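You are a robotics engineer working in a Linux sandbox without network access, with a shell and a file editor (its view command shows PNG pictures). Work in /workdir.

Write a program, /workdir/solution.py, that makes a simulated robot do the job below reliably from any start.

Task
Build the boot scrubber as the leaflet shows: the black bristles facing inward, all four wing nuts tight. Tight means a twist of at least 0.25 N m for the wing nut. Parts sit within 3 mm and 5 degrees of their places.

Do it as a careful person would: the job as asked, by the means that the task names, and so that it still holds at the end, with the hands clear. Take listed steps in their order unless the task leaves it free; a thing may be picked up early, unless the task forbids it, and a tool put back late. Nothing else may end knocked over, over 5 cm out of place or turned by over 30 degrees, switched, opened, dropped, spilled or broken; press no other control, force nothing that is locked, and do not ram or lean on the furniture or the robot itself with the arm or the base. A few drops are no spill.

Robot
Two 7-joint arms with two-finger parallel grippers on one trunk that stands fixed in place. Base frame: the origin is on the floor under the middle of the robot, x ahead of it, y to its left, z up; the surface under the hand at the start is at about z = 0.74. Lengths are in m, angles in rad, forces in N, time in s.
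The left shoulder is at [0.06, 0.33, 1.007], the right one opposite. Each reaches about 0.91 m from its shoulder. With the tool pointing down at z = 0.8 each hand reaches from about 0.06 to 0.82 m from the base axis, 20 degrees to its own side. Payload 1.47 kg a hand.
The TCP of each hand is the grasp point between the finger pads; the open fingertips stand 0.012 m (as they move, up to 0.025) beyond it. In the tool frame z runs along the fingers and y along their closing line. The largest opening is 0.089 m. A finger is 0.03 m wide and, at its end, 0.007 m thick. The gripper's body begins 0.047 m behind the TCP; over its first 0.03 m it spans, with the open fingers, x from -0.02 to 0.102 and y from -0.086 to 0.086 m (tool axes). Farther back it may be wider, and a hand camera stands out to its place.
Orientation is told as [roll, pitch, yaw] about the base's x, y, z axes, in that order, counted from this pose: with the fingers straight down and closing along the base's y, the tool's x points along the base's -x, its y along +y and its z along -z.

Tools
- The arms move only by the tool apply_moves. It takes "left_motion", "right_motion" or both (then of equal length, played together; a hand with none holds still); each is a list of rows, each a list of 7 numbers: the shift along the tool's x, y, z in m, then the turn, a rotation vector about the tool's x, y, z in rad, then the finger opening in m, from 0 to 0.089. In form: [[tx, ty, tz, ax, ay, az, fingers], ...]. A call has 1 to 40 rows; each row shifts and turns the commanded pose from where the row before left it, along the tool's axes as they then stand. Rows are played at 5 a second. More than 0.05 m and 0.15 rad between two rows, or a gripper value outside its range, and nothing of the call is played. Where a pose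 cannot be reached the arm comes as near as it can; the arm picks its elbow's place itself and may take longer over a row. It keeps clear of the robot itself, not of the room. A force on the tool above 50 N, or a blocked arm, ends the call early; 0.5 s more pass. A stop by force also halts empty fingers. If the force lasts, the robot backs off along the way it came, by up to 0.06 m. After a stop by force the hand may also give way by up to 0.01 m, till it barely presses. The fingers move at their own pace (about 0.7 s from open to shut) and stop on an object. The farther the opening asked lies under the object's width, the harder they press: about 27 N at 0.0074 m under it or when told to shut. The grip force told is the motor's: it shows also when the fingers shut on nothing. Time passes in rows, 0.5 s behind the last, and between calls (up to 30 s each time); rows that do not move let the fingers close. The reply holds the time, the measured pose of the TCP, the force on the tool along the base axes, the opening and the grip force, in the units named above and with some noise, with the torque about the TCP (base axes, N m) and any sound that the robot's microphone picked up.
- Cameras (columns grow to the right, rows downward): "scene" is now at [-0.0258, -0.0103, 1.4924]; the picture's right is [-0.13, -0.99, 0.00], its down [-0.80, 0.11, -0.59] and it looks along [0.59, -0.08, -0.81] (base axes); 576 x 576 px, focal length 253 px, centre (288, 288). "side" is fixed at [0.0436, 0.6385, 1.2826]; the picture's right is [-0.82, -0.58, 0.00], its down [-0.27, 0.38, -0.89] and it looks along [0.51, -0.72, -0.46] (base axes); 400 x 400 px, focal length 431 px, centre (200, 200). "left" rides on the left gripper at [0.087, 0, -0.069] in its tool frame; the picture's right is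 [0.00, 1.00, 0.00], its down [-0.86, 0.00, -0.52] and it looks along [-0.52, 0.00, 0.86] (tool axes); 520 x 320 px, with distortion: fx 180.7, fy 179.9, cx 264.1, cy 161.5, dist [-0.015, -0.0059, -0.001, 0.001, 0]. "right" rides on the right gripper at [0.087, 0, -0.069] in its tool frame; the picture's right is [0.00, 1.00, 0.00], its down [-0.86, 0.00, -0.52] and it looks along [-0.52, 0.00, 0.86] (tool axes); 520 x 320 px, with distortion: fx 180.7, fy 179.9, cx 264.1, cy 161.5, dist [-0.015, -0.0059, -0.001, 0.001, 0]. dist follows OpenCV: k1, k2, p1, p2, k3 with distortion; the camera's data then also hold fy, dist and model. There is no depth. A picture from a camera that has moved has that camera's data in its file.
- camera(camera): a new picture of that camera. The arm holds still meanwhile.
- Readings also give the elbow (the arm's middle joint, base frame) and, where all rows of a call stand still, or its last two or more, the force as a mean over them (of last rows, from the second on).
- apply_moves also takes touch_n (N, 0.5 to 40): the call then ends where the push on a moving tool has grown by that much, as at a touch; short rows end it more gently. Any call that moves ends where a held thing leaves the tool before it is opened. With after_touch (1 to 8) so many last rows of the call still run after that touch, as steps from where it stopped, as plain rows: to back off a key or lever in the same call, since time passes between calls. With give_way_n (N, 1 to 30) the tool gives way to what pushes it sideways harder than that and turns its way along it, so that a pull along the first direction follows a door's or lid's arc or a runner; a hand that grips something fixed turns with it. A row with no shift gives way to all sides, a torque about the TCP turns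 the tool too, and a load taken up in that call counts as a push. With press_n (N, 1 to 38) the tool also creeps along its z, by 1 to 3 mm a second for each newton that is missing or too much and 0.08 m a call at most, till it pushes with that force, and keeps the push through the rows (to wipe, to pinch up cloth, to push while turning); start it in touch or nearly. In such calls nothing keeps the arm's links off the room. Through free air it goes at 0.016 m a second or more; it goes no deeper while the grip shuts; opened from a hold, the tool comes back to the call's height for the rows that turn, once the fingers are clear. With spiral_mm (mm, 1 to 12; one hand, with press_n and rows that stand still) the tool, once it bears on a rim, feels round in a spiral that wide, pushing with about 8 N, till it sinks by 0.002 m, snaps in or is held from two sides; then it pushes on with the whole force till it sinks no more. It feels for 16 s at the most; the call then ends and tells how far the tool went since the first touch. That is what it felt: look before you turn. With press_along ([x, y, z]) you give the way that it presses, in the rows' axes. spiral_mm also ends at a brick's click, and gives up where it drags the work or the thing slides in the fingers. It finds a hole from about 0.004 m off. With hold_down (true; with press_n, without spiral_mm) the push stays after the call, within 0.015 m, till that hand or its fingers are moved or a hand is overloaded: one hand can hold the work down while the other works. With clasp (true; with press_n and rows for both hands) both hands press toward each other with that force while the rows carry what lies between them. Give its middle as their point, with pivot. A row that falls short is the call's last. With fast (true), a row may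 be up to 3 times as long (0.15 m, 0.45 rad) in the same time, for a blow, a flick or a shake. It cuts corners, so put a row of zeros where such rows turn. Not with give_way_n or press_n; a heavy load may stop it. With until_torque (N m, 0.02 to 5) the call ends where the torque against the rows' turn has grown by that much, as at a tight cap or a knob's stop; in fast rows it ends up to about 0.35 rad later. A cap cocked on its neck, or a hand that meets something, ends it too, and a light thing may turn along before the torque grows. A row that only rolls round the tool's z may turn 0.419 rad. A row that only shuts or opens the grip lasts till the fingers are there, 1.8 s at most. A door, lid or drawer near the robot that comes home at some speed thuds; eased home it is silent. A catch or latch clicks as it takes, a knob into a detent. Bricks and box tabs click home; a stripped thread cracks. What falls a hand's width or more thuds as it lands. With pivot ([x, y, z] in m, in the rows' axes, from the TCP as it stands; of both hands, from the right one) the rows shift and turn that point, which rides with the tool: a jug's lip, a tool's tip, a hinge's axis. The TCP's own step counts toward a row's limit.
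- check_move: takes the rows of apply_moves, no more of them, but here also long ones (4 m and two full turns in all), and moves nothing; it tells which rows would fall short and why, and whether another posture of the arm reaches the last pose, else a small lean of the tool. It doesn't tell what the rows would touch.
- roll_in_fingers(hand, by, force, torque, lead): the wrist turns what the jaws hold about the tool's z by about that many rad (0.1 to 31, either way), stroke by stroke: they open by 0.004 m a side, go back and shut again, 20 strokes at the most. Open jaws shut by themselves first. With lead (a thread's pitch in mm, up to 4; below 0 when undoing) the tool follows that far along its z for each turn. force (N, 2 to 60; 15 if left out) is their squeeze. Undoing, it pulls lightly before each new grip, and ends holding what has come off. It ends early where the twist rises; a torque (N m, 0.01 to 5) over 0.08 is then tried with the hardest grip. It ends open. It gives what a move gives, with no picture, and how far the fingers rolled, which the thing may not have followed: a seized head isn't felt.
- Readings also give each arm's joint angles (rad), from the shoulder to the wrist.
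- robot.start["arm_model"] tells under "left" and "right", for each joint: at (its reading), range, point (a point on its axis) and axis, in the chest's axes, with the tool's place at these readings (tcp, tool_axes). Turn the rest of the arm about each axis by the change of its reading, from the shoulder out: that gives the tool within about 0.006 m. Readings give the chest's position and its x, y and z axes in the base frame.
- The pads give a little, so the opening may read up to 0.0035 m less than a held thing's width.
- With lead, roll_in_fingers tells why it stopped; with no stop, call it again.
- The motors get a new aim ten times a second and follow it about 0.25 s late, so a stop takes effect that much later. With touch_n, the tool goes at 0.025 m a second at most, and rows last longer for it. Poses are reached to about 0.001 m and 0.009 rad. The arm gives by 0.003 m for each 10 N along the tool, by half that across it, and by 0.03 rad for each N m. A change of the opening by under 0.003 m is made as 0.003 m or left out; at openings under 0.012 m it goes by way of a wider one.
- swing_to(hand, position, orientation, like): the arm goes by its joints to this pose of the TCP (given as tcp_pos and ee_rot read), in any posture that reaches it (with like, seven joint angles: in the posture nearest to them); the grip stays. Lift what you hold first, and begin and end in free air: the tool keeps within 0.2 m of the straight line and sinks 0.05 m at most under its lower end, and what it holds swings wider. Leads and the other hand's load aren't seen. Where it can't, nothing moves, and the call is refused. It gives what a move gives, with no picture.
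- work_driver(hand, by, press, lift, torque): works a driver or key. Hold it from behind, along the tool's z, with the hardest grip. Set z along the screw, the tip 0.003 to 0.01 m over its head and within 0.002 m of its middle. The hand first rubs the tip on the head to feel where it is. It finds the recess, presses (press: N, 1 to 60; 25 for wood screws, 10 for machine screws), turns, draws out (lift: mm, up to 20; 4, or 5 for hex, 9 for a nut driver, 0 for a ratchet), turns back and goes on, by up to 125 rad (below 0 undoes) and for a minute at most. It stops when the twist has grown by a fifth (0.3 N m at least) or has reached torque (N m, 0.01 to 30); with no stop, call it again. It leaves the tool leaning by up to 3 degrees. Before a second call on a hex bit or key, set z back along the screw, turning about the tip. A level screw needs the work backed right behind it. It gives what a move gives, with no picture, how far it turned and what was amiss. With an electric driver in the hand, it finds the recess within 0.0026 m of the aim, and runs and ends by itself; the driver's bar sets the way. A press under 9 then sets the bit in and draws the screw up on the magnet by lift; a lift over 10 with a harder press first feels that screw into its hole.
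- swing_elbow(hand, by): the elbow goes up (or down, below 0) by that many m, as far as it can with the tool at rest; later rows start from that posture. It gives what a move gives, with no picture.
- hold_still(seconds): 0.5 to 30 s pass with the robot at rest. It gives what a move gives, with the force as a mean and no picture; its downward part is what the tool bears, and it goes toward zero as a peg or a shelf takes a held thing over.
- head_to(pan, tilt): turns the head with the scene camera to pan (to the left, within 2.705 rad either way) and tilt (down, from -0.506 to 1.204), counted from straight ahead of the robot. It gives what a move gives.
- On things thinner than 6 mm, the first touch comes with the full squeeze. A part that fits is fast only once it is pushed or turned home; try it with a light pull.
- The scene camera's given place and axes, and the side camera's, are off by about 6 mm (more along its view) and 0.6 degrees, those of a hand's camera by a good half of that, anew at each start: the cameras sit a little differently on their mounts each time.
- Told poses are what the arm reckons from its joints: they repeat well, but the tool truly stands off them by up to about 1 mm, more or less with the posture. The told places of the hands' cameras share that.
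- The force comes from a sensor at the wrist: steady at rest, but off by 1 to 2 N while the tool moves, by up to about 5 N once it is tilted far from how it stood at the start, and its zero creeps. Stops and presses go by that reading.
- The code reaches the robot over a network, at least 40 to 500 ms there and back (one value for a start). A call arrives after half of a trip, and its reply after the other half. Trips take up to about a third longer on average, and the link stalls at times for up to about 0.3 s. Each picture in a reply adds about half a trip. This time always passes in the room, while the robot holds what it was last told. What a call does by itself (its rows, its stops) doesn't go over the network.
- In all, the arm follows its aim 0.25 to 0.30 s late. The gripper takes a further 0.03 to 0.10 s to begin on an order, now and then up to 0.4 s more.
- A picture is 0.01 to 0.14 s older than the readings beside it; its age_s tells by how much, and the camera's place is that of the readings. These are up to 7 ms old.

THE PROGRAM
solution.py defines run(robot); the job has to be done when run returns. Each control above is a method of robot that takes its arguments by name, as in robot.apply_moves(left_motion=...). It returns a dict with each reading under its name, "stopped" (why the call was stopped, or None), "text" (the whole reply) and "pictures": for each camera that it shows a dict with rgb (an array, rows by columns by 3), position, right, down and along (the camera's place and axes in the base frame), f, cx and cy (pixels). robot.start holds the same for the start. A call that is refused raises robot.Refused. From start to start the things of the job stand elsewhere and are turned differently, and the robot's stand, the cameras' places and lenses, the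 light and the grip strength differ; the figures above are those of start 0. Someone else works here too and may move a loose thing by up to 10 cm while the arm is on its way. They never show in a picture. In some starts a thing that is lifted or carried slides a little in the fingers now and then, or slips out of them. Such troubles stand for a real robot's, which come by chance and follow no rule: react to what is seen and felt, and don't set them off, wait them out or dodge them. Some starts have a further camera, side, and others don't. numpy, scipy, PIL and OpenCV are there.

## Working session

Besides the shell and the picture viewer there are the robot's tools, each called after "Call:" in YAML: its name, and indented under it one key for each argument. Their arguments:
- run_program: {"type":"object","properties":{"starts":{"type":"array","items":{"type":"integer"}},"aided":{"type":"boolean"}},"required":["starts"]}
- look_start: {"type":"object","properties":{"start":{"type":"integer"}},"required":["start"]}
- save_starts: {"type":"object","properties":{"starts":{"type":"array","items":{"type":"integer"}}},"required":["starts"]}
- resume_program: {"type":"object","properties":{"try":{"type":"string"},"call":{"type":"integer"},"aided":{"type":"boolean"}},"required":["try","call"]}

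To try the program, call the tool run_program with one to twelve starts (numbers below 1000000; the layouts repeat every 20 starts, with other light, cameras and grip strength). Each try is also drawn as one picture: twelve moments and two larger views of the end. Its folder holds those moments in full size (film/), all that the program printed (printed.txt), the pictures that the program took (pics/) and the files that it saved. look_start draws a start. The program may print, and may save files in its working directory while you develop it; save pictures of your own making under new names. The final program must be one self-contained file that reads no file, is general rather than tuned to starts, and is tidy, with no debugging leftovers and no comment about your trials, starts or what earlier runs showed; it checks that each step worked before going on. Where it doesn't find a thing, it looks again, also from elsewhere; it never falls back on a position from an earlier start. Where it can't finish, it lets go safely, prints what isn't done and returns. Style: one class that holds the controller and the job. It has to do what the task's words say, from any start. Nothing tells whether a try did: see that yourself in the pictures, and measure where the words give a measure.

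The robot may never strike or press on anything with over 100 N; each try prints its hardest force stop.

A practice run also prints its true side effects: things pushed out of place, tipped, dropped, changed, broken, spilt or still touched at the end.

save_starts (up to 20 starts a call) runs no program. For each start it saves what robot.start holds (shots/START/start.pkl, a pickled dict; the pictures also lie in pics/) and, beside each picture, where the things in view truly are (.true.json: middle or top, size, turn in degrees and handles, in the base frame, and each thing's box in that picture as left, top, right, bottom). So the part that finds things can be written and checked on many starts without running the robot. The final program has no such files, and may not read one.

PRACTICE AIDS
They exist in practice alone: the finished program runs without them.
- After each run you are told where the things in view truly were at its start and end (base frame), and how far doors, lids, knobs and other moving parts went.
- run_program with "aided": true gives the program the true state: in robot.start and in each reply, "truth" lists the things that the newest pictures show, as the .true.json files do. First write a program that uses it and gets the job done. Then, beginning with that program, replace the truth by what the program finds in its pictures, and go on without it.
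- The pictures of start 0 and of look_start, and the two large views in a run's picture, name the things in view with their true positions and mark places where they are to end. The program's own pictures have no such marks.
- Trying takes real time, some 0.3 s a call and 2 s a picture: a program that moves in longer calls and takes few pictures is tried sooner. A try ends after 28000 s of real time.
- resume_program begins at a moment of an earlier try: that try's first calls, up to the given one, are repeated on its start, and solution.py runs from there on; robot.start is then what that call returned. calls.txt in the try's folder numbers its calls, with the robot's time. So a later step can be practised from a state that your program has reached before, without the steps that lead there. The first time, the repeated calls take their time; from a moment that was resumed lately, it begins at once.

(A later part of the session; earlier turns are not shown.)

```bash
cd /workdir/dev; sed -n 640,910p src/50_job.py
```

```text
            self.glide(hand, within_reach(hand, shifted(self.tool(hand), UP * 0.02)), 0, 0.008)
            if self.width(hand) > 0.003 if scooped else self.measure_hold(hand, thing, self.look(hand)):
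                return True
            if thing.kind == "wing nut" and plan.seat is None and abs(self.width(hand) - grasp.width) < 0.002:
                return True                                             # to set it down, its width tells enough
            if self.width(hand) > 0.002:
                self.glide(hand, goal, 0, 0.008, touch_n=5)
        self.let_go(hand, thing, grasp.opening)
        return False

    def let_go(self, hand, thing, opening):
        """Opens the fingers and draws them back along their length, clear of the thing."""
        self.fingers(hand, opening)
        tool = self.tool(hand)
        top = carry(inverse(tool) @ thing.place, SHAPES[thing.kind].corners)[:, 2].min()
        self.glide(hand, tool @ pose((0, 0, np.clip(top - fingertip(opening) - 0.008, -0.06, -0.01))), opening, 0.012)
        thing.hold = None

    def still_held(self, hand, thing):
        """Notes where the held thing is now. If it has slipped out, notes where it fell and tells so."""
        thing.place = self.tool(hand) @ thing.hold
        if self.width(hand) < thing.width - 0.003:
            self.fingers(hand, 0)
        if self.width(hand) < 0.002:
            thing.place = shifted(thing.place, UP * (TABLE - thing.place[2, 3]))
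            thing.hold = None
        return thing.hold is not None

    def way_round(self, hand, thing, goal):
        """Stops that lead a nut round the frame, where it could be fetched again if it fell."""
        start, back, twist = self.tool(hand), inverse(self.frame.place), arm_terms(hand, goal).twist
        posts = [within_reach(hand, upright_tool(hand, carry(self.frame.place, np.array([x, y, 0.17])), twist))
                 for x in (-0.145, 0.125) for y in (-0.135, 0.135)]
        posts = [post for post in posts if crowding(post, thing.width, self.cloud(thing)) < 0.5]

        def cost(stops):
            corners = carry(back, np.array([start, *stops, goal])[:, :3, 3])[:, :2]
            inside = (abs(np.linspace(corners[:-1], corners[1:], 40) + (0.01, 0)) < (0.12, 0.1)).all(2).mean(0)
            lengths = np.linalg.norm(np.diff(corners, axis=0), axis=1)
            margins = [min(inside_bench(self.bench, stop[:3, 3]), spare_reach(stop[:3, 3])) for stop in stops]
            return lengths @ (1 + 8 * inside) + 3 * sum(max(0.11 - margin, 0) for margin in margins)

        return min((stops for count in range(3) for stops in itertools.permutations(posts, count)), key=cost)

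    def carry_to(self, hand, thing, goal):
        """Takes the held thing to where the tool is at that pose. Tells whether it got there, still held."""
        for stop in [*(self.way_round(hand, thing, goal) if thing.kind == "wing nut" else ()), goal]:
            arrived = self.travel(hand, within_reach(hand, stop), 0, thing)
            if not self.still_held(hand, thing):
                return False
        return arrived

    def set_down(self, hand, thing, goal):
        """Brings the held thing to where the tool is at that pose, lowers it until it stands and lets go."""
        if self.carry_to(hand, thing, shifted(goal, UP * 0.035)):
            self.glide(hand, shifted(goal, UP * 0.012), 0, 0.005, touch_n=4)
            self.sink(hand, self.tool(hand)[2, 3] - goal[2, 3] + 0.002, 4)
            if self.still_held(hand, thing):
                self.let_go(hand, thing, self.width(hand) + PARTS[thing.kind].slack)

    def pass_on(self, thing, plan):
        """Holds the part out to the other hand. Gives that hand's plan, if it has got the part and can mount it."""
        giver, taker, taking = plan.hand, OTHER[plan.hand], plan.onward
        if not self.carry_to(giver, thing, plan.poses[-1]) or not self.measure_hold(giver, thing, self.look(giver)):
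            return None
        goal = thing.place @ inverse(taking.hold)
        self.travel(taker, goal @ pose((0, 0, -0.08)), taking.opening)
        self.glide(taker, goal, taking.opening, 0.008, touch_n=5)
        if gap(self.tool(taker), goal)[0] < 0.004:
            self.fingers(taker, 0)
        taken = abs(self.width(taker) - taking.width) < 0.004
        free, opening = (giver, plan.grasp.opening) if taken else (taker, taking.opening)
        self.fingers(free, opening)
        self.glide(free, self.tool(free) @ pose((0, 0, -0.08)), opening)
        self.park(free)
        if not taken:
            return None
        thing.hand, thing.hold, thing.width = taker, taking.hold, self.width(taker)
        thing.taken_at, seating = None, self.seatings(thing)(taker, taking)
        return Record(**vars(seating), hand=taker) if seating and self.can_follow(taker, seating.poses) else None

    def sink(self, hand, depth, force):
        """Lowers what the hand holds straight down, slowly, until it meets that force."""
        start, depths = self.tool(hand), np.arange(0.001, max(depth, 0) + 0.0015, 0.001)
        self.follow(hand, [shifted(start, -UP * z) for z in depths], 0, touch_n=force)

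    def wiggle(self, hand):
        """Leans lightly on what the held part has met and stirs it, so that it slips off a rim."""
        start, steps = self.tool(hand), np.arange(1, 27)
        radii = np.minimum(0.0004 + 0.00006 * steps, 0.0006 * (26 - steps))
        poses = [pose(start[:3, 3] + radius * spin(UP * 0.8 * k)[0] - UP * min(0.0003 * k, 0.001 + 0.00004 * k),
                      spin(UP * 8 * radius * np.sin(1.3 * k)) @ start[:3, :3]) for k, radius in zip(steps, radii)]
        self.follow(hand, poses, 0, touch_n=15)

    def lower(self, hand, goal):
        """Lowers the held part toward the goal, wiggling where it catches. Gives the height that is left."""
        last = np.inf
        while True:
            self.sink(hand, self.tool(hand)[2, 3] - goal[2, 3] + 0.001, 4)
            height = self.tool(hand)[2, 3] - goal[2, 3]
            if height < 0.002 or height > last - 0.004 or self.width(hand) < 0.002:
                return height
            self.wiggle(hand)
            last = height

    def insert(self, thing, plan):
        """Puts the held part on its seat, looking at part and frame before each try. Tells whether it went on."""
        hand, part = plan.hand, PARTS[thing.kind]
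        height = part.entry + 0.003
        over = self.frame.place @ shifted(plan.local, UP * (height + 0.03))
        if not self.carry_to(hand, thing, over @ inverse(thing.hold)):
            return False
        for attempt in range(7):
            view = self.look(hand)
            if not self.still_held(hand, thing) or not self.measure_hold(hand, thing, view):
                return False
            self.frame_sure = self.track_frame([view])
            if not self.frame_sure:
                return False
            aside = pose(0.0007 * np.sqrt(max(attempt - 2, 0)) * spin(UP * 2.4 * attempt)[0])
            goal = self.frame.place @ plan.local @ aside @ inverse(thing.hold)
            if not attempt:
                self.glide(hand, shifted(goal, UP * (height + 0.003)), 0, 0.008, touch_n=5)
                continue
            self.glide(hand, shifted(goal, UP * height), 0)
            height = self.lower(hand, goal)
            if height < part.home:
                return self.still_held(hand, thing)
            height = min(height + 0.006, part.entry + 0.003)
            self.glide(hand, shifted(self.tool(hand), UP * 0.007), 0)
        return False

    def seat_of(self, thing):
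        """The free seat that the thing sits on, if any."""
        for seat in self.free_seats(thing.kind):
            for local in PARTS[thing.kind].seats[seat]:
                off = inverse(self.frame.place @ local) @ thing.place
                if thing.kind == "wing nut":
                    fits = -THREAD - 0.003 < off[2, 3] < 0.003 and tilt(off) < 0.2 and np.hypot(*off[:2, 3]) < 0.004
                else:
                    fits = -0.006 < off[2, 3] < 0.003 - 0.065 * abs(off[2, 0]) and gap(off, np.eye(4))[1] < 0.09
                if fits and abs(off[0, 3]) < 0.012 and abs(off[1, 3]) < 0.005:
                    return seat
        return None

    def twist_felt(self, hand):
        return self.call("hold_still", seconds=0.5)[hand + "_wrist_torque"][2]

    def turn(self, hand, angle, step, opening, **options):
        count = int(abs(angle) / step) + 1
        return self.play(hand, [[0, 0, 0, 0, 0, angle / count, opening]] * count, **options)

    def tighten(self, hand, thing):
        """Runs the nut down its stud in half turns, the fingers as a spanner on its wings. Gives the twist reached."""
        end = self.stroke_end(hand, thing.seat, self.cloud(thing))
        point = self.spanner_point(thing.seat)

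        def to_go():
            return SIDE[hand] * (arm_terms(hand, self.tool(hand)).twist - end)

        level = upright_tool(hand, point, end)
        left = (np.arctan2(*thing.place[1::-1, 0]) - np.arctan2(*level[1::-1, 0])) % np.pi
        start = upright_tool(hand, point, end + SIDE[hand] * left)
        self.take_turn(hand)
        self.travel(hand, shifted(start, UP * 0.03), CLEAR)
        self.glide(hand, start, CLEAR, 0.008, touch_n=5)
        twist = 0.0
        for stroke in range(20):
            self.settle(hand, upright_tool(hand, point, end + SIDE[hand] * to_go()), CLEAR)
            zero = self.readings[hand + "_wrist_torque"][2]
            self.fingers(hand, SPANNER)
            if twist > 0.15 or self.turn(hand, to_go(), 0.39 if stroke < 10 else 0.08, SPANNER, until_torque=0.12):
                for _ in range(30):
                    twist = self.twist_felt(hand) - zero
                    if twist >= TIGHT or to_go() < -0.2:
                        break
                    self.turn(hand, 0.04, 0.05, SPANNER)
            self.fingers(hand, CLEAR)
            if twist >= TIGHT:
                break
            if to_go() < 0.1:
                self.turn(hand, -np.pi, 0.4, CLEAR)
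        thing.place = self.tool(hand) @ flat(0, 0, 0.006 + fingertip(SPANNER), -0.55) @ FLIP
        self.glide(hand, within_reach(hand, shifted(self.tool(hand), UP * 0.03)), CLEAR)
        return twist

    # ------------------------------------------------------------ the job

    def mount(self, kind):
        """Puts one more part of that kind in its place."""
        thing, given_up = None, 0
        for _ in range(40):
            thing = self.find(kind, thing)
            if not self.frame_sure:
                self.find_frame()
            thing.seat = self.seat_of(thing)
            if thing.seat is not None and (kind != "wing nut" or self.fasten(thing)):
                return
            plan = self.plan_move(thing)
            if not plan:
                self.ruled_out.append(middle_of(thing))
                self.forget([thing])
                thing, given_up = None, given_up + 1
                if given_up == 6:
                    raise RuntimeError(f"a {kind} lies where no hand can take it")
                continue
            thing.hand, self.last_seen = plan.hand, middle_of(thing)
            if not self.pick(thing, plan):
                self.misses.append(plan.grasp.tool)
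                thing.failures += 1
                continue
            thing.failures = 0
            plan = self.pass_on(thing, plan) if plan.onward else plan
            if plan and plan.seat is None:
                self.set_down(plan.hand, thing, plan.poses[-1])
            elif plan and self.insert(thing, plan):
                self.let_go(plan.hand, thing, thing.width + PARTS[kind].slack)
            self.put_back(thing)
        raise RuntimeError(f"a {kind} would not go into its place")

    def put_back(self, thing):
        """Frees the hand: puts its part where it came from or, if that was no good place, down in the open."""
        if thing.hold is not None and thing.taken_at is not None:
            self.set_down(thing.hand, thing, thing.taken_at)
        if thing.hold is not None and (landing := self.landings(thing)(thing.hand, thing)):
            self.set_down(thing.hand, thing, landing.poses[-1])
        if thing.hold is not None:
            self.sink(thing.hand, carry(thing.place, SHAPES[thing.kind].corners)[:, 2].min() - TABLE, 4)
            self.let_go(thing.hand, thing, thing.width + PARTS[thing.kind].slack)

    def fasten(self, thing):
        """Tightens a nut and looks whether it has come down on the brush. Tells whether it is tight."""
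        seat, cloud = thing.seat, self.cloud(thing)
        hands = [hand for hand in (thing.hand, *SIDE) if hand and self.serves(hand, thing.kind, seat, cloud)]
        if not hands:
            raise RuntimeError("a wing nut is out of reach")
        for _ in range(3):
            tight = self.tighten(hands[0], thing) >= TIGHT
            thing.seat, run_down = None, thing.place
            seen = self.inspect(thing, hands[0]) and self.seat_of(thing) == seat
            high = seen and thing.place[2, 3] > run_down[2, 3] + 0.7 * THREAD
            if not tight and (high or not seen):
                return False
            thing.seat, thing.place = seat, thing.place if seen else run_down
            if tight and not high:
                return True
        self.undone.append("a wing nut does not both come down on its brush and get tight")
        return True

    def work(self):
        try:
            self.survey()
            for kind in PARTS:
                while self.free_seats(kind):
                    self.mount(kind)
        except (RuntimeError, ValueError, self.robot.Refused) as trouble:
            left = ", ".join(f"{len(self.free_seats(kind))} x {kind}" for kind in PARTS if self.free_seats(kind))
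            self.undone += [str(trouble), f"still to be mounted: {left}"]
            for thing in self.things:
                self.put_back(thing)
        print(f"Not finished: {'; '.join(self.undone)}." if self.undone else "The boot scrubber is built.")
        for hand in SIDE:
            self.park(hand)


def run(robot):
    Scrubber(robot).work()
```

```bash
cd /workdir/dev; cat t_slip.py; echo ------; cat t_drop.py; echo ------; cat devtail.py; echo; ls ../runs/029_start158; cat ../runs/029_start158/printed.txt
```

```text
import re,glob,collections,numpy as np
T=collections.defaultdict(lambda:[0,0]); rows=[]
for f in sorted(glob.glob('/workdir/runs/01[5-8]*/log.txt')+glob.glob('/workdir/runs/02[24678]*/log.txt')):
    L=open(f).read().split('\n'); cur=None
    for i,l in enumerate(L):
        m=re.search(r'> pick (.*?)<(\S+) (\S+) \S+ y\S+ t(\S+)> plan\((\w+) c\S+ seat(\S+) ax(\S+) w(\S+) op\S+ gc(\S+)',l)
        if m: cur=(m[1],'ax'+m[7],'upright' if float(m[4])<20 else 'toppled','mount' if m[6]!='None' else 'detour'); gc=m[9]; at=(m[2],m[3]); held=False
        if 'pick = True' in l: T[cur][0]+=1; held=True; t0=float(re.search(r'p\s*\d+\s+(\d+)',l)[1])
        if cur and held and ('carry_to = False' in l or 'insert = False' in l) and ' 0.7400 ' in l:
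            T[cur][1]+=1; held=False
            if cur[0]=='wing nut': rows.append((f.split('/')[3],l.split()[0],cur,gc,at,re.search(r'<(\S+ \S+)',l)[1]))
for k in sorted(T): print(k,T[k])
for r in rows: print(*r)
------
import re,glob,numpy as np
for f in sorted(glob.glob('/workdir/runs/01[5-9]*/log.txt')+glob.glob('/workdir/runs/02*/log.txt')):
    L=open(f).read().split('\n'); fr=None
    def loc(l,kind='wing nut'):
        m=re.search(kind+r'<(\S+) (\S+) (\S+) y(\S+) t(\S+)>',l); x,y,z,a,t=map(float,m.groups())
        c,s=np.cos(fr[3]),np.sin(fr[3]); dx,dy=x-fr[0],y-fr[1]
        return f'({1e3*(c*dx+s*dy):.0f},{1e3*(-s*dx+c*dy):.0f},{1e3*(z-.74):.0f}) t{t:.0f}'
    for i,l in enumerate(L):
        m=re.search(r'frame<(\S+) (\S+) (\S+) y(\S+) t',l)
        if m: fr=[*map(float,m.groups())]; fr[3]=np.radians(fr[3])
        if fr and ('carry_to = False' in l or ('insert = False' in l and 'carry_to = False' not in L[i-1])) and 'wing nut' in l:
            nx=next((q for q in L[i:] if 'inspect =' in q),None)
            print(f.split('/')[3],l.split()[0],'carry' if 'carry' in l else 'insert',loc(l),'->',nx and ('True' in nx, loc(nx), re.search(r'ERR\[.*?\]',nx)[0] if 'ERR' in nx else ''))
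------


# ======== development logging
import pickle as _pk, time as _tm, traceback as _tb
np.set_printoptions(precision=4, suppress=True, linewidth=200)
_LOG = open('log.txt', 'w', buffering=1); _REC = []; _S = Record(depth=0, n=0, pics=0, truth={}, t=0)
def _say(*a): print(f'{_S.n:4d} p{_S.pics:3d} {_S.t:6.0f}', ' ' * _S.depth, *a, file=_LOG)
def _short(x):
    if isinstance(x, np.ndarray) and x.shape == (4, 4): return f'<{x[0,3]:.4f} {x[1,3]:.4f} {x[2,3]:.4f} y{np.degrees(np.arctan2(x[1,0],x[0,0])):.1f} t{np.degrees(tilt(x)):.1f}>'
    if isinstance(x, Record):
        if hasattr(x, 'grasp'): g = x.grasp; return f'plan({x.hand} c{x.cost:.1f} seat{getattr(x,"seat","-")} ax{g.axis} w{g.width:.3f} op{g.opening:.3f} gc{g.cost:.1f} {_short(g.tool)} tw{arm_terms(x.hand,g.tool).twist:.1f} -> {_short(x.poses[-1])} tw{arm_terms(x.hand,x.poses[-1]).twist:.1f})'
        if hasattr(x, 'kind'): return x.kind + _short(x.place)
        if hasattr(x, 'rgb'): return 'view'
    if isinstance(x, (list, tuple)): return '[' + ' '.join(_short(i) for i in x[:6]) + ']'
    if isinstance(x, dict): return ''
    if isinstance(x, float): return f'{x:.4f}'
    return str(x)
class _Proxy:
    def __init__(self, robot): self._r = robot; self.start = robot.start; self.Refused = robot.Refused
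    def __getattr__(self, name):
        f = getattr(self._r, name)
        def g(**k):
            _S.n += 1
            try: r = f(**k)
            except self.Refused as e: _say('REFUSED', name, e); _REC.append((name, k, str(e))); raise
            _S.t = r.get('t', _S.t); c = {a: b for a, b in r.items() if a != 'pictures'}
            c['pictures'] = {a: {**b, 'rgb': None} for a, b in (r.get('pictures') or {}).items()}; c['text'] = c.get('text', '')[:400]
            _S.pics += len(c['pictures']); _REC.append((name, k, c))
            if r.get('stopped'): _say('STOP', r['stopped'][:150], {a: b for a, b in k.items() if 'motion' not in a})
            if name == 'check_move' and 'short' in r['text']: _say('CHECK', r['text'][:200].replace('\n', ' '))
            for line in r.get('text', '').split('\n'):
                if 'sound' in line.lower() or 'heard' in line.lower(): _say('SOUND', line[:150])
            for q in r:
                if 'leant' in q or ('out of reach' in q and name == 'apply_moves'): _say('ARM', q[:60], str(r[q])[:110]); 'leant' in q and print(_S.n, q)
            if name in ('swing_elbow', 'swing_to'): _say('  ', name, k['hand'], r[k['hand'] + '_joint angles'], r[k['hand'] + '_elbow'])
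            if r.get('truth'): _S.truth = r['truth']
            return r
        return g
_CASED = ('measure_hold', 'track_frame', 'track', 'recognise', 'measure_frame', 'mount', 'tighten', 'insert', 'plan_detour', 'plan_scoop'); _CASES = []
def _lean(x):
    if isinstance(x, Record):
        if hasattr(x, 'rgb'): return Record(pic=x.pic, name=x.name, tool=x.screens[0][1] if x.screens else None, width=x.width)
        return Record(**{q: _lean(w) for q, w in vars(x).items()})
    if isinstance(x, (list, tuple)): return [_lean(i) for i in x]
    if isinstance(x, dict): return {q: _lean(w) for q, w in x.items()}
    return x.copy() if isinstance(x, np.ndarray) else x
_look = Scrubber.look
def _l(self, camera):
    v = _look(self, camera); v.name = camera; v.pic = _S.pics; v.width = self.width(camera) if camera in SIDE else 0; return v
Scrubber.look = _l
def _wrap(name):
    f = getattr(Scrubber, name)
    def g(self, *a, **k):
        if name in _HEAD: _say('>', name, *map(_short, a))
        _S.depth += 1; t0 = _tm.process_time()
        if name in _CASED: case = dict(name=name, n=_S.n, args=_lean(a), things=_lean(self.things), corr=_lean(self.corrections), read={q: w for q, w in self.readings.items() if q not in ('pictures', 'text', 'truth', 'arm_model')}, bench=self.bench, truth=_S.truth); _CASES.append(case)
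        try: r = f(self, *a, **k)
        finally: _S.depth -= 1
        extra = ''
        if name in _CASED: case.update(result=_lean(r), after=_lean(a))
        for x in a:
            if isinstance(x, Record) and hasattr(x, 'kind'):
                extra += ' ' + _short(x) + (' hold' + _short(FLIP @ x.hold) if getattr(x, 'hold', None) is not None else '')
                c = [o for o in _S.truth if o['name'] == x.kind]
                if c and name in ('inspect', 'track', 'measure_hold'):
                    o = min(c, key=lambda o: np.linalg.norm(middle_of(x) - o['centre'])); extra += f' ERR{((middle_of(x) - o["centre"]) * 1e3).round(1)} tt{o["tilt"]}'
        if name in ('survey', 'spot'): extra = ' '.join(_short(t) for t in self.things) if name == 'survey' else _short(self.things[-1:])
        if name in ('track_frame', 'measure_frame'): extra = _short(self.frame) + (str(self.corrections[a[0]]) if name == 'measure_frame' else '')
        _say(name, '=', _short(r), extra, f'cpu{_tm.process_time() - t0:.1f}')
        return r
    setattr(Scrubber, name, g)
_HEAD = ('mount', 'pick', 'insert', 'relay', 'tighten', 'pass_on')
for _n in ('survey', 'measure_frame', 'recognise', 'inspect', 'track', 'measure_hold', 'track_frame', 'plan_mounting', 'plan_detour', 'plan_scoop', 'fasten', 'carry_to', 'seat_of', 'spot', 'lower', 'twist_felt', 'set_down') + _HEAD:
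    if hasattr(Scrubber, _n): _wrap(_n)
_fit = fit_edges
def fit_edges(*a, **k):
    r = _fit(*a, **k); _S.sup = getattr(_S, 'sup', []) + [round(float(r[1]), 2)]; return r
_say0 = _say
def _say(*a):
    sup = getattr(_S, 'sup', []); _S.sup = []; _say0(*a, *(['sup', sup[:8], len(sup)] if sup else []))
_play = Scrubber.play
def _p(self, hand, rows, **o):
    r = _play(self, hand, rows, **o)
    if o: _say('  play', len(rows), o, 'z%.4f' % self.tool(hand)[2, 3], 'w%.4f' % self.width(hand), 'F', self.readings[hand + '_force'], 'T', self.readings[hand + '_wrist_torque'], 'tw%.2f' % arm_terms(hand, self.tool(hand)).twist)
    return r
Scrubber.play = _p
def run(robot):
    job = Scrubber(_Proxy(robot))
    try: _TEST(job) if '_TEST' in globals() else job.work()
    except Exception: _say(_tb.format_exc()); print(_tb.format_exc()[-600:])
    _say('END', [(t.kind, t.seat) for t in job.things if t.seat is not None])
    if not globals().get('_REPLAY'): _pk.dump(({**robot.start, 'pictures': None}, _REC, _CASES), open('rec.pkl', 'wb'))

calls.txt
film
film.png
pics
printed.txt
solution.py
Not finished: no loose wing nut was found; still to be mounted: 1 x wing nut.
```

```bash
cd /workdir/dev; cat src/10_shapes.py | sed -n 60,160p; cat t_way.py | head -60
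```

```text
            size = np.ptp(plane, axis=0)
            counts = np.maximum(np.round(size / spacing), 1).astype(int)
            grid = plane.min(0) + (np.indices(counts).reshape(2, -1).T + 0.5) * size / counts
            points = ring[0] + grid @ basis
            keep = depth_in(solid, points) > -1e-6
            for other in solids:
                if other is not solid:
                    keep &= depth_in(other, points + normal * 0.0002) < 0
            rows += [(*q, *normal, np.prod(size / counts), solid.look) for q in points[keep]]
    rows = np.array(rows, np.float32)
    return Record(points=rows[:, :3], normals=rows[:, 3:6], areas=rows[:, 6], looks=rows[:, 7].astype(int))


def seams(solids, spacing):
    """Points along the crisp edges, with the edges' directions and their two faces' normals."""
    rows, creased = [], []
    for solid in (solid for solid in solids if solid.crisp):
        for a, b, one, two in solid.edges:
            start, step = solid.corners[a], solid.corners[b] - solid.corners[a]
            length = np.linalg.norm(step)
            count = max(round(length / spacing), int(length > 0.001))
            rows += [(start + step * (i + 0.5) / count, unit(step), solid.normals[one], solid.normals[two])
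                     for i in range(count)]
            creased += [solid.look != PLATE and solid.normals[one] @ solid.normals[two] < 0.3] * count
    points, tangents, one, two = np.array(rows).reshape(-1, 4, 3).transpose(1, 0, 2)
    return Record(points=points, tangents=tangents, faces=np.array([one, two]), creased=np.array(creased))


def shape(solids, spacing, seam_spacing=0.004, rolls=(0,)):
    """A thing's model. rolls are the angles about its x, in degrees, at which it can lie on the bench."""
    corners = np.vstack([solid.corners for solid in solids])
    return Record(solids=solids, corners=corners, middle=(corners.min(0) + corners.max(0)) / 2,
                  size=np.ptp(corners, axis=0), skin=skin(solids, spacing), seams=seams(solids, seam_spacing),
                  cloud=np.vstack([corners, skin(solids, max(spacing / 3, 0.005)).points]), sights=None,
                  hull=[block(*zip(corners.min(0) * 1000, corners.max(0) * 1000), BLACK)],
                  attitudes=spin(np.outer(np.radians(rolls), (1, 0, 0))))


def make_shapes():
    """The things on the bench. Each has x along its length and stands on z = 0."""
    both = (-1, 1)
    frame = [block((-124.8, 99.6), (-134.5, 134.5), (3, 11.3), PLATE),
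             block((-99, 75), (-110, 110), (0, 3), PLATE, False)]
    for a, b in itertools.product(both, both):
        frame += [rod(74 * a, 31 * b, 3, (11, 32), METAL, sides=8),
                  rod(65 * a, 105 * b, 9.7, (11, 51), PLATE, sides=12),
                  rod(65 * a, 105 * b, 3.5, (51, 108), METAL, sides=8),
                  block(sorted((-110 + 4 * a, -110 + 11 * a)), sorted((59 * b, 79 * b)), (11, 39), PLATE)]
    frame += [block((-114, -106), sorted((72 * b, 79 * b)), (11, 39), PLATE, False) for b in both]
    sole = [block((-90, 90), (-25, 25), (0, 18), WOOD), block((-57, 57), (-22, 22), (18, 42), FIBRE, False)]
    sole += [rod(74 * a, 0, 4.35, (-0.05, 18.05), BLACK) for a in both]
    side = [block((-90, 90), (-14, 14), (0, 40), WOOD), block((-45, 45), (14, 42), (3, 37), BLACK, False)]
    side += [rod(65 * a, 0, 4.35, (-0.05, 40.05), BLACK) for a in both]
    wing = np.array([(6, 10), (11, 18.5), (14, 20.5), (18, 21), (20.5, 15), (17, 8), (9, 3)])
    nut = [rod(0, 0, 9, (0, 10), METAL), rod(0, 0, 4, (-0.05, 10.05), BLACK, sides=12)]
    nut += [prism(wing * (a, 1), -2, 2, METAL, (0, 2, 1)) for a in both]
    board = [block((-115, 115), (-25, 25), (0, 8), ORANGE)]
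    board += [rod(x, 0, 3, (8, 17), ORANGE, False, 6) for x in (-90, -30, 30, 90)]
    rest = [block((-50, 50), sorted((4 * a, 25 * a)), (0, 16), ORANGE) for a in both]
    bar = [block((-70, 70), (-3, 3), (0, 45), METAL)]
    stocked = rest + [block((-70, 70), (-3, 3), (4, 49), METAL)]
    leaflet = [prism([(0, 0), (135, 265), (137, 264), (2, 0)], -210, 210, PAPER, (2, 0, 1))]
    return {"frame": shape(frame, 0.02), "sole brush": shape(sole, 0.011, rolls=(0, 90, 180)),
            "side brush": shape(side, 0.011, rolls=(0, 90, -90)),
            "mud bar": shape(bar, 0.008, rolls=(0, 90)),
            "wing nut": shape(nut, 0.0028, 0.002, rolls=(0, 90, 123)), "peg board": shape(board, 0.013),
            "rest": shape(rest, 0.011), "rest with bar": shape(stocked, 0.009), "leaflet": shape(leaflet, 0.03, 0.01),
            "hand brush": shape([block((-170, 170), (-40, 40), (0, 80), UNSEEN)], 0.03)}


SHAPES = make_shapes()


def fingertip(width):
    """How far the fingers reach beyond the TCP at that opening."""
    return np.sqrt(0.055 ** 2 - (0.035465 - (0.0889 - width) / 2) ** 2) - 0.030039


def finger_solids(width):
    tip, inner = fingertip(width) * 1000, width * 500
    outlines = [[(0, 0), (7, 0), (7, -17), (0, -17)], [(0, -17), (11, -17), (11, -42), (0, -42)],
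                [(0, -42), (14, -40), (42, -74), (42, -95), (3, -95)]]
    return [prism((np.array(outline) + (inner, tip)) * (side, 1), -half, half, BLACK, (2, 0, 1))
            for outline, half in zip(outlines, (14, 15, 16)) for side in (-1, 1)]


@functools.lru_cache(None)
def hand_solids(millimetres):
    """The fingers at that opening, then knuckles, palm, camera, body and wrist, in the tool's axes."""
    tip, inner, outer = fingertip(millimetres / 1000) * 1000, millimetres / 2, 57 + millimetres / 3
    knuckle = np.array([(inner + 14, -38), (outer - 6, -59), (outer, -70), (outer, -95), (inner, -95)]) + (0, tip)
    return [*finger_solids(millimetres / 1000),
            *(prism(knuckle * (side, 1), -14, 14, BLACK, (2, 0, 1)) for side in (-1, 1)),
            block((-22, 22), (-54, 54), (-80, -46), BLACK), block((60, 110), (-27, 27), (-115, -53), BLACK),
            block((-44, 70), (-56, 56), (-190, -80), BLACK), block((-64, 64), (-64, 64), (-310, -190), BLACK)]


def hand_points(opening):
    return np.vstack([solid.wire for solid in hand_solids(round(1000 * opening))])

from cases import *
import glob,os,cv2
ims=[]
for run in sorted(glob.glob('/workdir/runs/018_*'))[:9]:
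    run=os.path.basename(run); data=load(run); st,rec,cs=data
    im=np.full((400,400,3),255,np.uint8); px=lambda p:(int(200-p[1]*400),int(400-(p[0]-0.0)*400))
    for c in cs:
        if c['name']=='insert' and c['args'][0].kind=='wing nut':
            job,(thing,plan)=restore(run,data,c); hand=plan.hand
            goal=job.frame.place@shifted(plan.local,UP*0.04)@inverse(c['args'][0].hold)
            way=[job.tool(hand),*job.way_round(hand,thing,goal),goal]
            for a,b in zip(way,way[1:]): cv2.line(im,px(a[:3,3]),px(b[:3,3]),(0,0,255) if hand=='right' else (0,160,0),1)
    for t in job.things:
        for s in SHAPES[t.kind].solids: cv2.polylines(im,[cv2.convexHull(np.array([px(q) for q in carry(t.place,s.corners)]))],True,(120,120,120))
    cv2.polylines(im,[cv2.convexHull(np.array([px(q) for q in job.bench.corners]))],True,(200,0,0))
    ims.append(im[60:360])
cv2.imwrite('/workdir/view/a0.png',np.vstack([np.hstack(ims[i:i+3]) for i in (0,3,6)]))
```

```bash
cd /workdir/dev; python t_slip.py; for s in 78 98; do f=$(ls ../runs/*_start$s/log.txt | tail -1); echo $f; grep -n -B8 -A6 "carry_to = False" $f | cut -c1-230 | head -50; done
```

```text
('mud bar', 'ax1', 'toppled', 'mount') [1, 1]
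('mud bar', 'ax1', 'upright', 'mount') [72, 1]
('mud bar', 'ax2', 'toppled', 'detour') [2, 1]
('side brush', 'ax1', 'upright', 'mount') [138, 9]
('side brush', 'ax2', 'toppled', 'detour') [2, 1]
('sole brush', 'ax1', 'toppled', 'detour') [1, 0]
('sole brush', 'ax1', 'toppled', 'mount') [1, 0]
('sole brush', 'ax1', 'upright', 'mount') [142, 11]
('sole brush', 'ax2', 'toppled', 'detour') [2, 0]
('wing nut', 'ax0', 'toppled', 'detour') [37, 5]
('wing nut', 'ax0', 'upright', 'detour') [4, 1]
('wing nut', 'ax0', 'upright', 'mount') [262, 6]
('wing nut', 'ax1', 'toppled', 'detour') [18, 0]
('wing nut', 'ax1', 'upright', 'detour') [5, 2]
('wing nut', 'axNone', 'toppled', 'detour') [1, 0]
015_start55 506 ('wing nut', 'ax0', 'toppled', 'detour') 0.0 ('0.4495', '-0.2197') 0.4932 -0.2149
015_start55 520 ('wing nut', 'ax0', 'upright', 'mount') 0.0 ('0.4778', '-0.1974') 0.5379 -0.0505
017_start58 570 ('wing nut', 'ax0', 'upright', 'detour') 0.0 ('0.6378', '-0.3804') 0.6360 -0.3735
017_start58 594 ('wing nut', 'ax0', 'toppled', 'detour') 0.4 ('0.6822', '-0.4676') 0.6760 -0.4653
018_start78 632 ('wing nut', 'ax1', 'upright', 'detour') 0.2 ('0.5113', '-0.1146') 0.5225 0.2386
022_start80 214 ('wing nut', 'ax0', 'upright', 'mount') 0.0 ('0.4083', '-0.5002') 0.3947 -0.4340
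022_start84 328 ('wing nut', 'ax0', 'toppled', 'detour') 0.5 ('0.4017', '-0.3900') 0.4018 -0.3915
022_start89 448 ('wing nut', 'ax0', 'upright', 'mount') 0.6 ('0.4384', '-0.4072') 0.3681 0.1774
022_start89 466 ('wing nut', 'ax0', 'toppled', 'detour') 0.5 ('0.3210', '0.1417') 0.3941 0.2051
022_start89 598 ('wing nut', 'ax0', 'upright', 'mount') 0.0 ('0.4499', '-0.3757') 0.4320 -0.3279
022_start98 558 ('wing nut', 'ax1', 'upright', 'detour') 0.2 ('0.4464', '-0.4118') 0.4450 -0.4117
022_start99 320 ('wing nut', 'ax0', 'upright', 'mount') 0.0 ('0.5953', '-0.3587') 0.5950 -0.2817
024_start125 680 ('wing nut', 'ax0', 'upright', 'mount') 0.0 ('0.4098', '-0.4362') 0.4818 -0.2827
026_start150 623 ('wing nut', 'ax0', 'toppled', 'detour') 0.3 ('0.4001', '-0.1863') 0.4013 -0.1850
../runs/018_start78/log.txt
489- 625 p105   1215       swing_elbow left [-2.089, -0.925, 2.782, 1.159, 0.154, 1.243, -0.834] [0.2061, 0.1098, 1.144]
490- 626 p106   1215    track = True  wing nut<0.5112 -0.1146 0.7405 y89.8 t0.0> ERR[ 0.2 -0.6 -0.1] tt0 cpu0.0 sup [0.82] 1
491- 627 p106   1216      play 2 {'touch_n': 6} z0.7945 w0.0321 F [-0.6, 0.1, 0.4] T [0.01, -0.1, 0.01] tw2.40
492- 628 p106   1218      play 5 {'touch_n': 6} z0.7715 w0.0321 F [-0.7, -0.4, 0.3] T [0.07, -0.1, 0.01] tw2.40
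493- 631 p107   1221    measure_hold = True  wing nut<0.5111 -0.1148 0.7601 y89.7 t0.1> hold<-0.0032 0.0002 -0.0317 y-0.0 t11.5> ERR[-0.9  0.2 -0.4] tt1 cpu1.2 sup [0.62, 0.48, 0.47, 0.31, 0.56, 0.63, 0.59, 0.73] 80
494- 631 p107   1221   pick = True  wing nut<0.5111 -0.1148 0.7601 y89.7 t0.1> hold<-0.0032 0.0002 -0.0317 y-0.0 t11.5> cpu1.4
495- 632 p107   1228     STOP stopped in row 27 (left hand): the held thing left the tool; the commanded pose is now the measured one {}
496- 632 p107   1228     SOUND heard: thud
497: 632 p107   1228    carry_to = False  wing nut<0.5225 0.2386 0.7400 y177.6 t0.6> cpu0.0
498- 632 p107   1228   set_down = None  wing nut<0.5225 0.2386 0.7400 y177.6 t0.6> cpu0.0
499- 636 p109   1237    track = True  rest<0.4364 0.2677 0.7392 y-103.3 t0.2> cpu0.0 sup [0.88] 1
500- 636 p109   1237    recognise = None  wing nut<0.5225 0.2386 0.7400 y177.6 t0.6> cpu0.3 sup [0.12] 1
501- 640 p111   1245    track = True  rest<0.4368 0.2680 0.7393 y-103.3 t0.3> cpu0.0 sup [0.87] 1
502- 640 p111   1245    recognise = None  wing nut<0.5225 0.2386 0.7400 y177.6 t0.6> cpu0.9 sup [0.13, 0.03, 0.03, 0.03, 0.08, 0.03, 0.13] 7
503- 640 p111   1245   inspect = False  wing nut<0.5225 0.2386 0.7400 y177.6 t0.6> ERR[ -0.6 118.7 -10.5] tt90 cpu1.4
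../runs/022_start98/log.txt
110- 116 p 38    232   > pick side brush<0.5882 -0.2582 0.7393 y-179.4 t0.0> plan(right c0.7 seat0 ax1 w0.056 op0.082 gc0.0 <0.5883 -0.2722 0.7668 y0.6 t180.0> tw3.2 -> <0.5560 -0.0507 0.8197 y179.6 t179.9> tw0.5)
111- 118 p 39    236    track = True  side brush<0.5885 -0.2582 0.7398 y-179.4 t0.1> ERR[-0.4 -1.2 -0.2] tt0 cpu0.0 sup [0.95] 1
112- 119 p 39    237      play 2 {'touch_n': 6} z0.8004 w0.0825 F [0.0, 0.1, -0.3] T [-0.02, -0.01, 0.02] tw3.24
113- 120 p 39    239      play 7 {'touch_n': 6} z0.7676 w0.0825 F [0.6, -0.1, -0.2] T [0.0, 0.09, 0.01] tw3.24
114- 123 p 40    242    measure_hold = True  side brush<0.5888 -0.2580 0.7591 y-179.4 t0.1> hold<0.0002 -0.0143 -0.0284 y-0.0 t0.1> ERR[ 0.  -1.  -0.9] tt0 cpu0.1 sup [0.84, 0.84, 0.51, 0.45, 0.84] 5
115- 123 p 40    242   pick = True  side brush<0.5888 -0.2580 0.7591 y-179.4 t0.1> hold<0.0002 -0.0143 -0.0284 y-0.0 t0.1> cpu0.2
116- 123 p 40    242   > insert side brush<0.5888 -0.2580 0.7591 y-179.4 t0.1> plan(right c0.7 seat0 ax1 w0.056 op0.082 gc0.0 <0.5883 -0.2722 0.7668 y0.6 t180.0> tw3.2 -> <0.5560 -0.0507 0.8197 y179.6 t179.9> tw0.5)
117- 124 p 40    244     STOP stopped in row 5 (right hand): the held thing left the tool; the commanded pose is now the measured one {}
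118: 124 p 40    244    carry_to = False  side brush<0.5882 -0.2579 0.7400 y-179.4 t0.3> cpu0.1
119- 124 p 40    244   insert = False  side brush<0.5882 -0.2579 0.7400 y-179.4 t0.3> cpu0.1
120- 128 p 42    250    track = True  peg board<0.4485 -0.2567 0.7397 y89.6 t0.5> ERR[-0.6 -1.7  0.2] tt0 cpu0.1 sup [0.81] 1
121- 128 p 42    250    recognise = <0.5894 -0.1899 0.7542 y0.3 t90.0>  side brush<0.5882 -0.2579 0.7400 y-179.4 t0.3> cpu0.5 sup [0.24, 0.94, 0.71, 0.71, 0.93] 5
122- 128 p 42    250   inspect = True  side brush<0.5894 -0.1899 0.7542 y0.3 t90.0> ERR[-0.5 -0.9  0.2] tt90 cpu0.6
123- 128 p 42    250   seat_of = None  side brush<0.5894 -0.1899 0.7542 y0.3 t90.0> cpu0.0
124- 128 p 42    250   plan_mounting = None  side brush<0.5894 -0.1899 0.7542 y0.3 t90.0> cpu0.5
--
126- 130 p 42    250   > pick side brush<0.5894 -0.1899 0.7542 y0.3 t90.0> plan(right c7.8 seatNone ax2 w0.040 op0.066 gc0.9 <0.6095 -0.2098 0.7700 y0.3 t180.0> tw3.4 -> <0.4600 0.0000 0.9600 y180.0 t135.0> tw0.4)
127- 132 p 43    262    track = True  side brush<0.5896 -0.1896 0.7541 y0.1 t90.0> ERR[-0.3 -0.6  0.1] tt90 cpu0.0 sup [0.83] 1
128- 133 p 43    263      play 2 {'touch_n': 6} z0.8217 w0.0660 F [0.3, 0.1, -0.3] T [-0.03, 0.05, 0.01] tw3.35
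129- 134 p 43    266      play 10 {'touch_n': 6} z0.7698 w0.0660 F [0.2, 0.0, -0.1] T [0.0, 0.04, 0.0] tw3.36
130- 137 p 44    270    measure_hold = True  side brush<0.5902 -0.1898 0.7732 y-0.3 t90.3> hold<0.0205 -0.0202 -0.0167 y180.0 t90.0> ERR[ 0.1 -0.9 -0.9] tt90 cpu0.1 sup [0.92, 0.92, 0.92, 0.42, 0.92] 5
131- 137 p 44    270   pick = True  side brush<0.5902 -0.1898 0.7732 y-0.3 t90.3> hold<0.0205 -0.0202 -0.0167 y180.0 t90.0> cpu0.2
132- 137 p 44    270   > pass_on side brush<0.5902 -0.1898 0.7732 y-0.3 t90.3> plan(right c7.8 seatNone ax2 w0.040 op0.066 gc0.9 <0.6095 -0.2098 0.7700 y0.3 t180.0> tw3.4 -> <0.4600 0.0000 0.9600 y180.0 t135.0> tw0.4)
133- 138 p 44    271     STOP stopped in row 6 (right hand): the held thing left the tool; the commanded pose is now the measured one {}
134: 138 p 44    271    carry_to = False  side brush<0.5886 -0.1876 0.7400 y0.8 t90.4> cpu0.1
135- 138 p 44    271   pass_on = None  side brush<0.5886 -0.1876 0.7400 y0.8 t90.4> cpu0.1
136- 142 p 46    276    track = True  peg board<0.4485 -0.2574 0.7400 y89.5 t0.6> ERR[-0.6 -2.4  0.5] tt0 cpu0.1 sup [0.95] 1
137- 142 p 46    276    recognise = <0.5880 -0.1825 0.7534 y3.0 t89.4>  side brush<0.5886 -0.1876 0.7400 y0.8 t90.4> cpu0.6 sup [0.61, 0.8, 0.8, 0.65, 0.78] 5
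138- 142 p 46    276   inspect = True  side brush<0.5880 -0.1825 0.7534 y3.0 t89.4> ERR[ 0.1 -1.3 -0.4] tt90 cpu0.7
139- 142 p 46    276   seat_of = None  side brush<0.5880 -0.1825 0.7534 y3.0 t89.4> cpu0.0
140- 142 p 46    276   plan_mounting = None  side brush<0.5880 -0.1825 0.7534 y3.0 t89.4> cpu0.5
--
431- 550 p 93   1046   > pick wing nut<0.4464 -0.4118 0.7402 y-163.5 t0.0> plan(right c4.8 seatNone ax1 w0.018 op0.032 gc0.2 <0.4433 -0.4128 0.7712 y16.5 t168.5> tw2.6 -> <0.5484 0.2472 0.7710 y60.0 t168.5> tw3.0)
432- 552 p 94   1050    track = True  wing nut<0.4462 -0.4122 0.7402 y-163.5 t0.0> ERR[-0.7 -1.2 -0.3] tt0 cpu0.0 sup [0.91] 1
433- 553 p 94   1052      play 2 {'touch_n': 6} z0.7944 w0.0316 F [0.1, 0.1, -0.5] T [-0.01, -0.01, 0.0] tw2.57
434- 554 p 94   1053      play 5 {'touch_n': 6} z0.7714 w0.0316 F [0.2, 0.4, -0.5] T [-0.06, 0.0, -0.01] tw2.58
435- 557 p 95   1056    measure_hold = True  wing nut<0.4458 -0.4130 0.7585 y-163.7 t0.3> hold<0.0031 0.0005 -0.0325 y0.0 t11.5> ERR[-1.2 -0.9 -2. ] tt1 cpu0.1 sup [0.8, 0.82, 0.59, 0.44, 0.61] 5
436- 557 p 95   1056   pick = True  wing nut<0.4458 -0.4130 0.7585 y-163.7 t0.3> hold<0.0031 0.0005 -0.0325 y0.0 t11.5> cpu0.2
437- 558 p 95   1058     STOP stopped in row 6 (right hand): the held thing left the tool; the commanded pose is now the measured one {}
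438- 558 p 95   1058     SOUND heard: thud
439: 558 p 95   1058    carry_to = False  wing nut<0.4450 -0.4117 0.7400 y-163.2 t0.3> cpu0.2
440- 558 p 95   1058   set_down = None  wing nut<0.4450 -0.4117 0.7400 y-163.2 t0.3> cpu0.2
441- 562 p 97   1065    track = True  peg board<0.4489 -0.2549 0.7387 y89.7 t0.7> ERR[-0.2  0.1 -0.8] tt0 cpu0.1 sup [0.87] 1
442- 562 p 97   1065    recognise = <0.3973 -0.3998 0.7580 y-95.3 t128.9>  wing nut<0.4450 -0.4117 0.7400 y-163.2 t0.3> cpu0.5 sup [0.31, 0.57, 0.54, 0.47] 4
443- 562 p 97   1065   inspect = True  wing nut<0.3973 -0.3998 0.7580 y-95.3 t128.9> ERR[-24.8 -74.8  -2.6] tt38 cpu0.6
444- 562 p 97   1065   seat_of = None  wing nut<0.3973 -0.3998 0.7580 y-95.3 t128.9> cpu0.0
445- 562 p 97   1065   plan_mounting = None  wing nut<0.3973 -0.3998 0.7580 y-95.3 t128.9> cpu0.0
```

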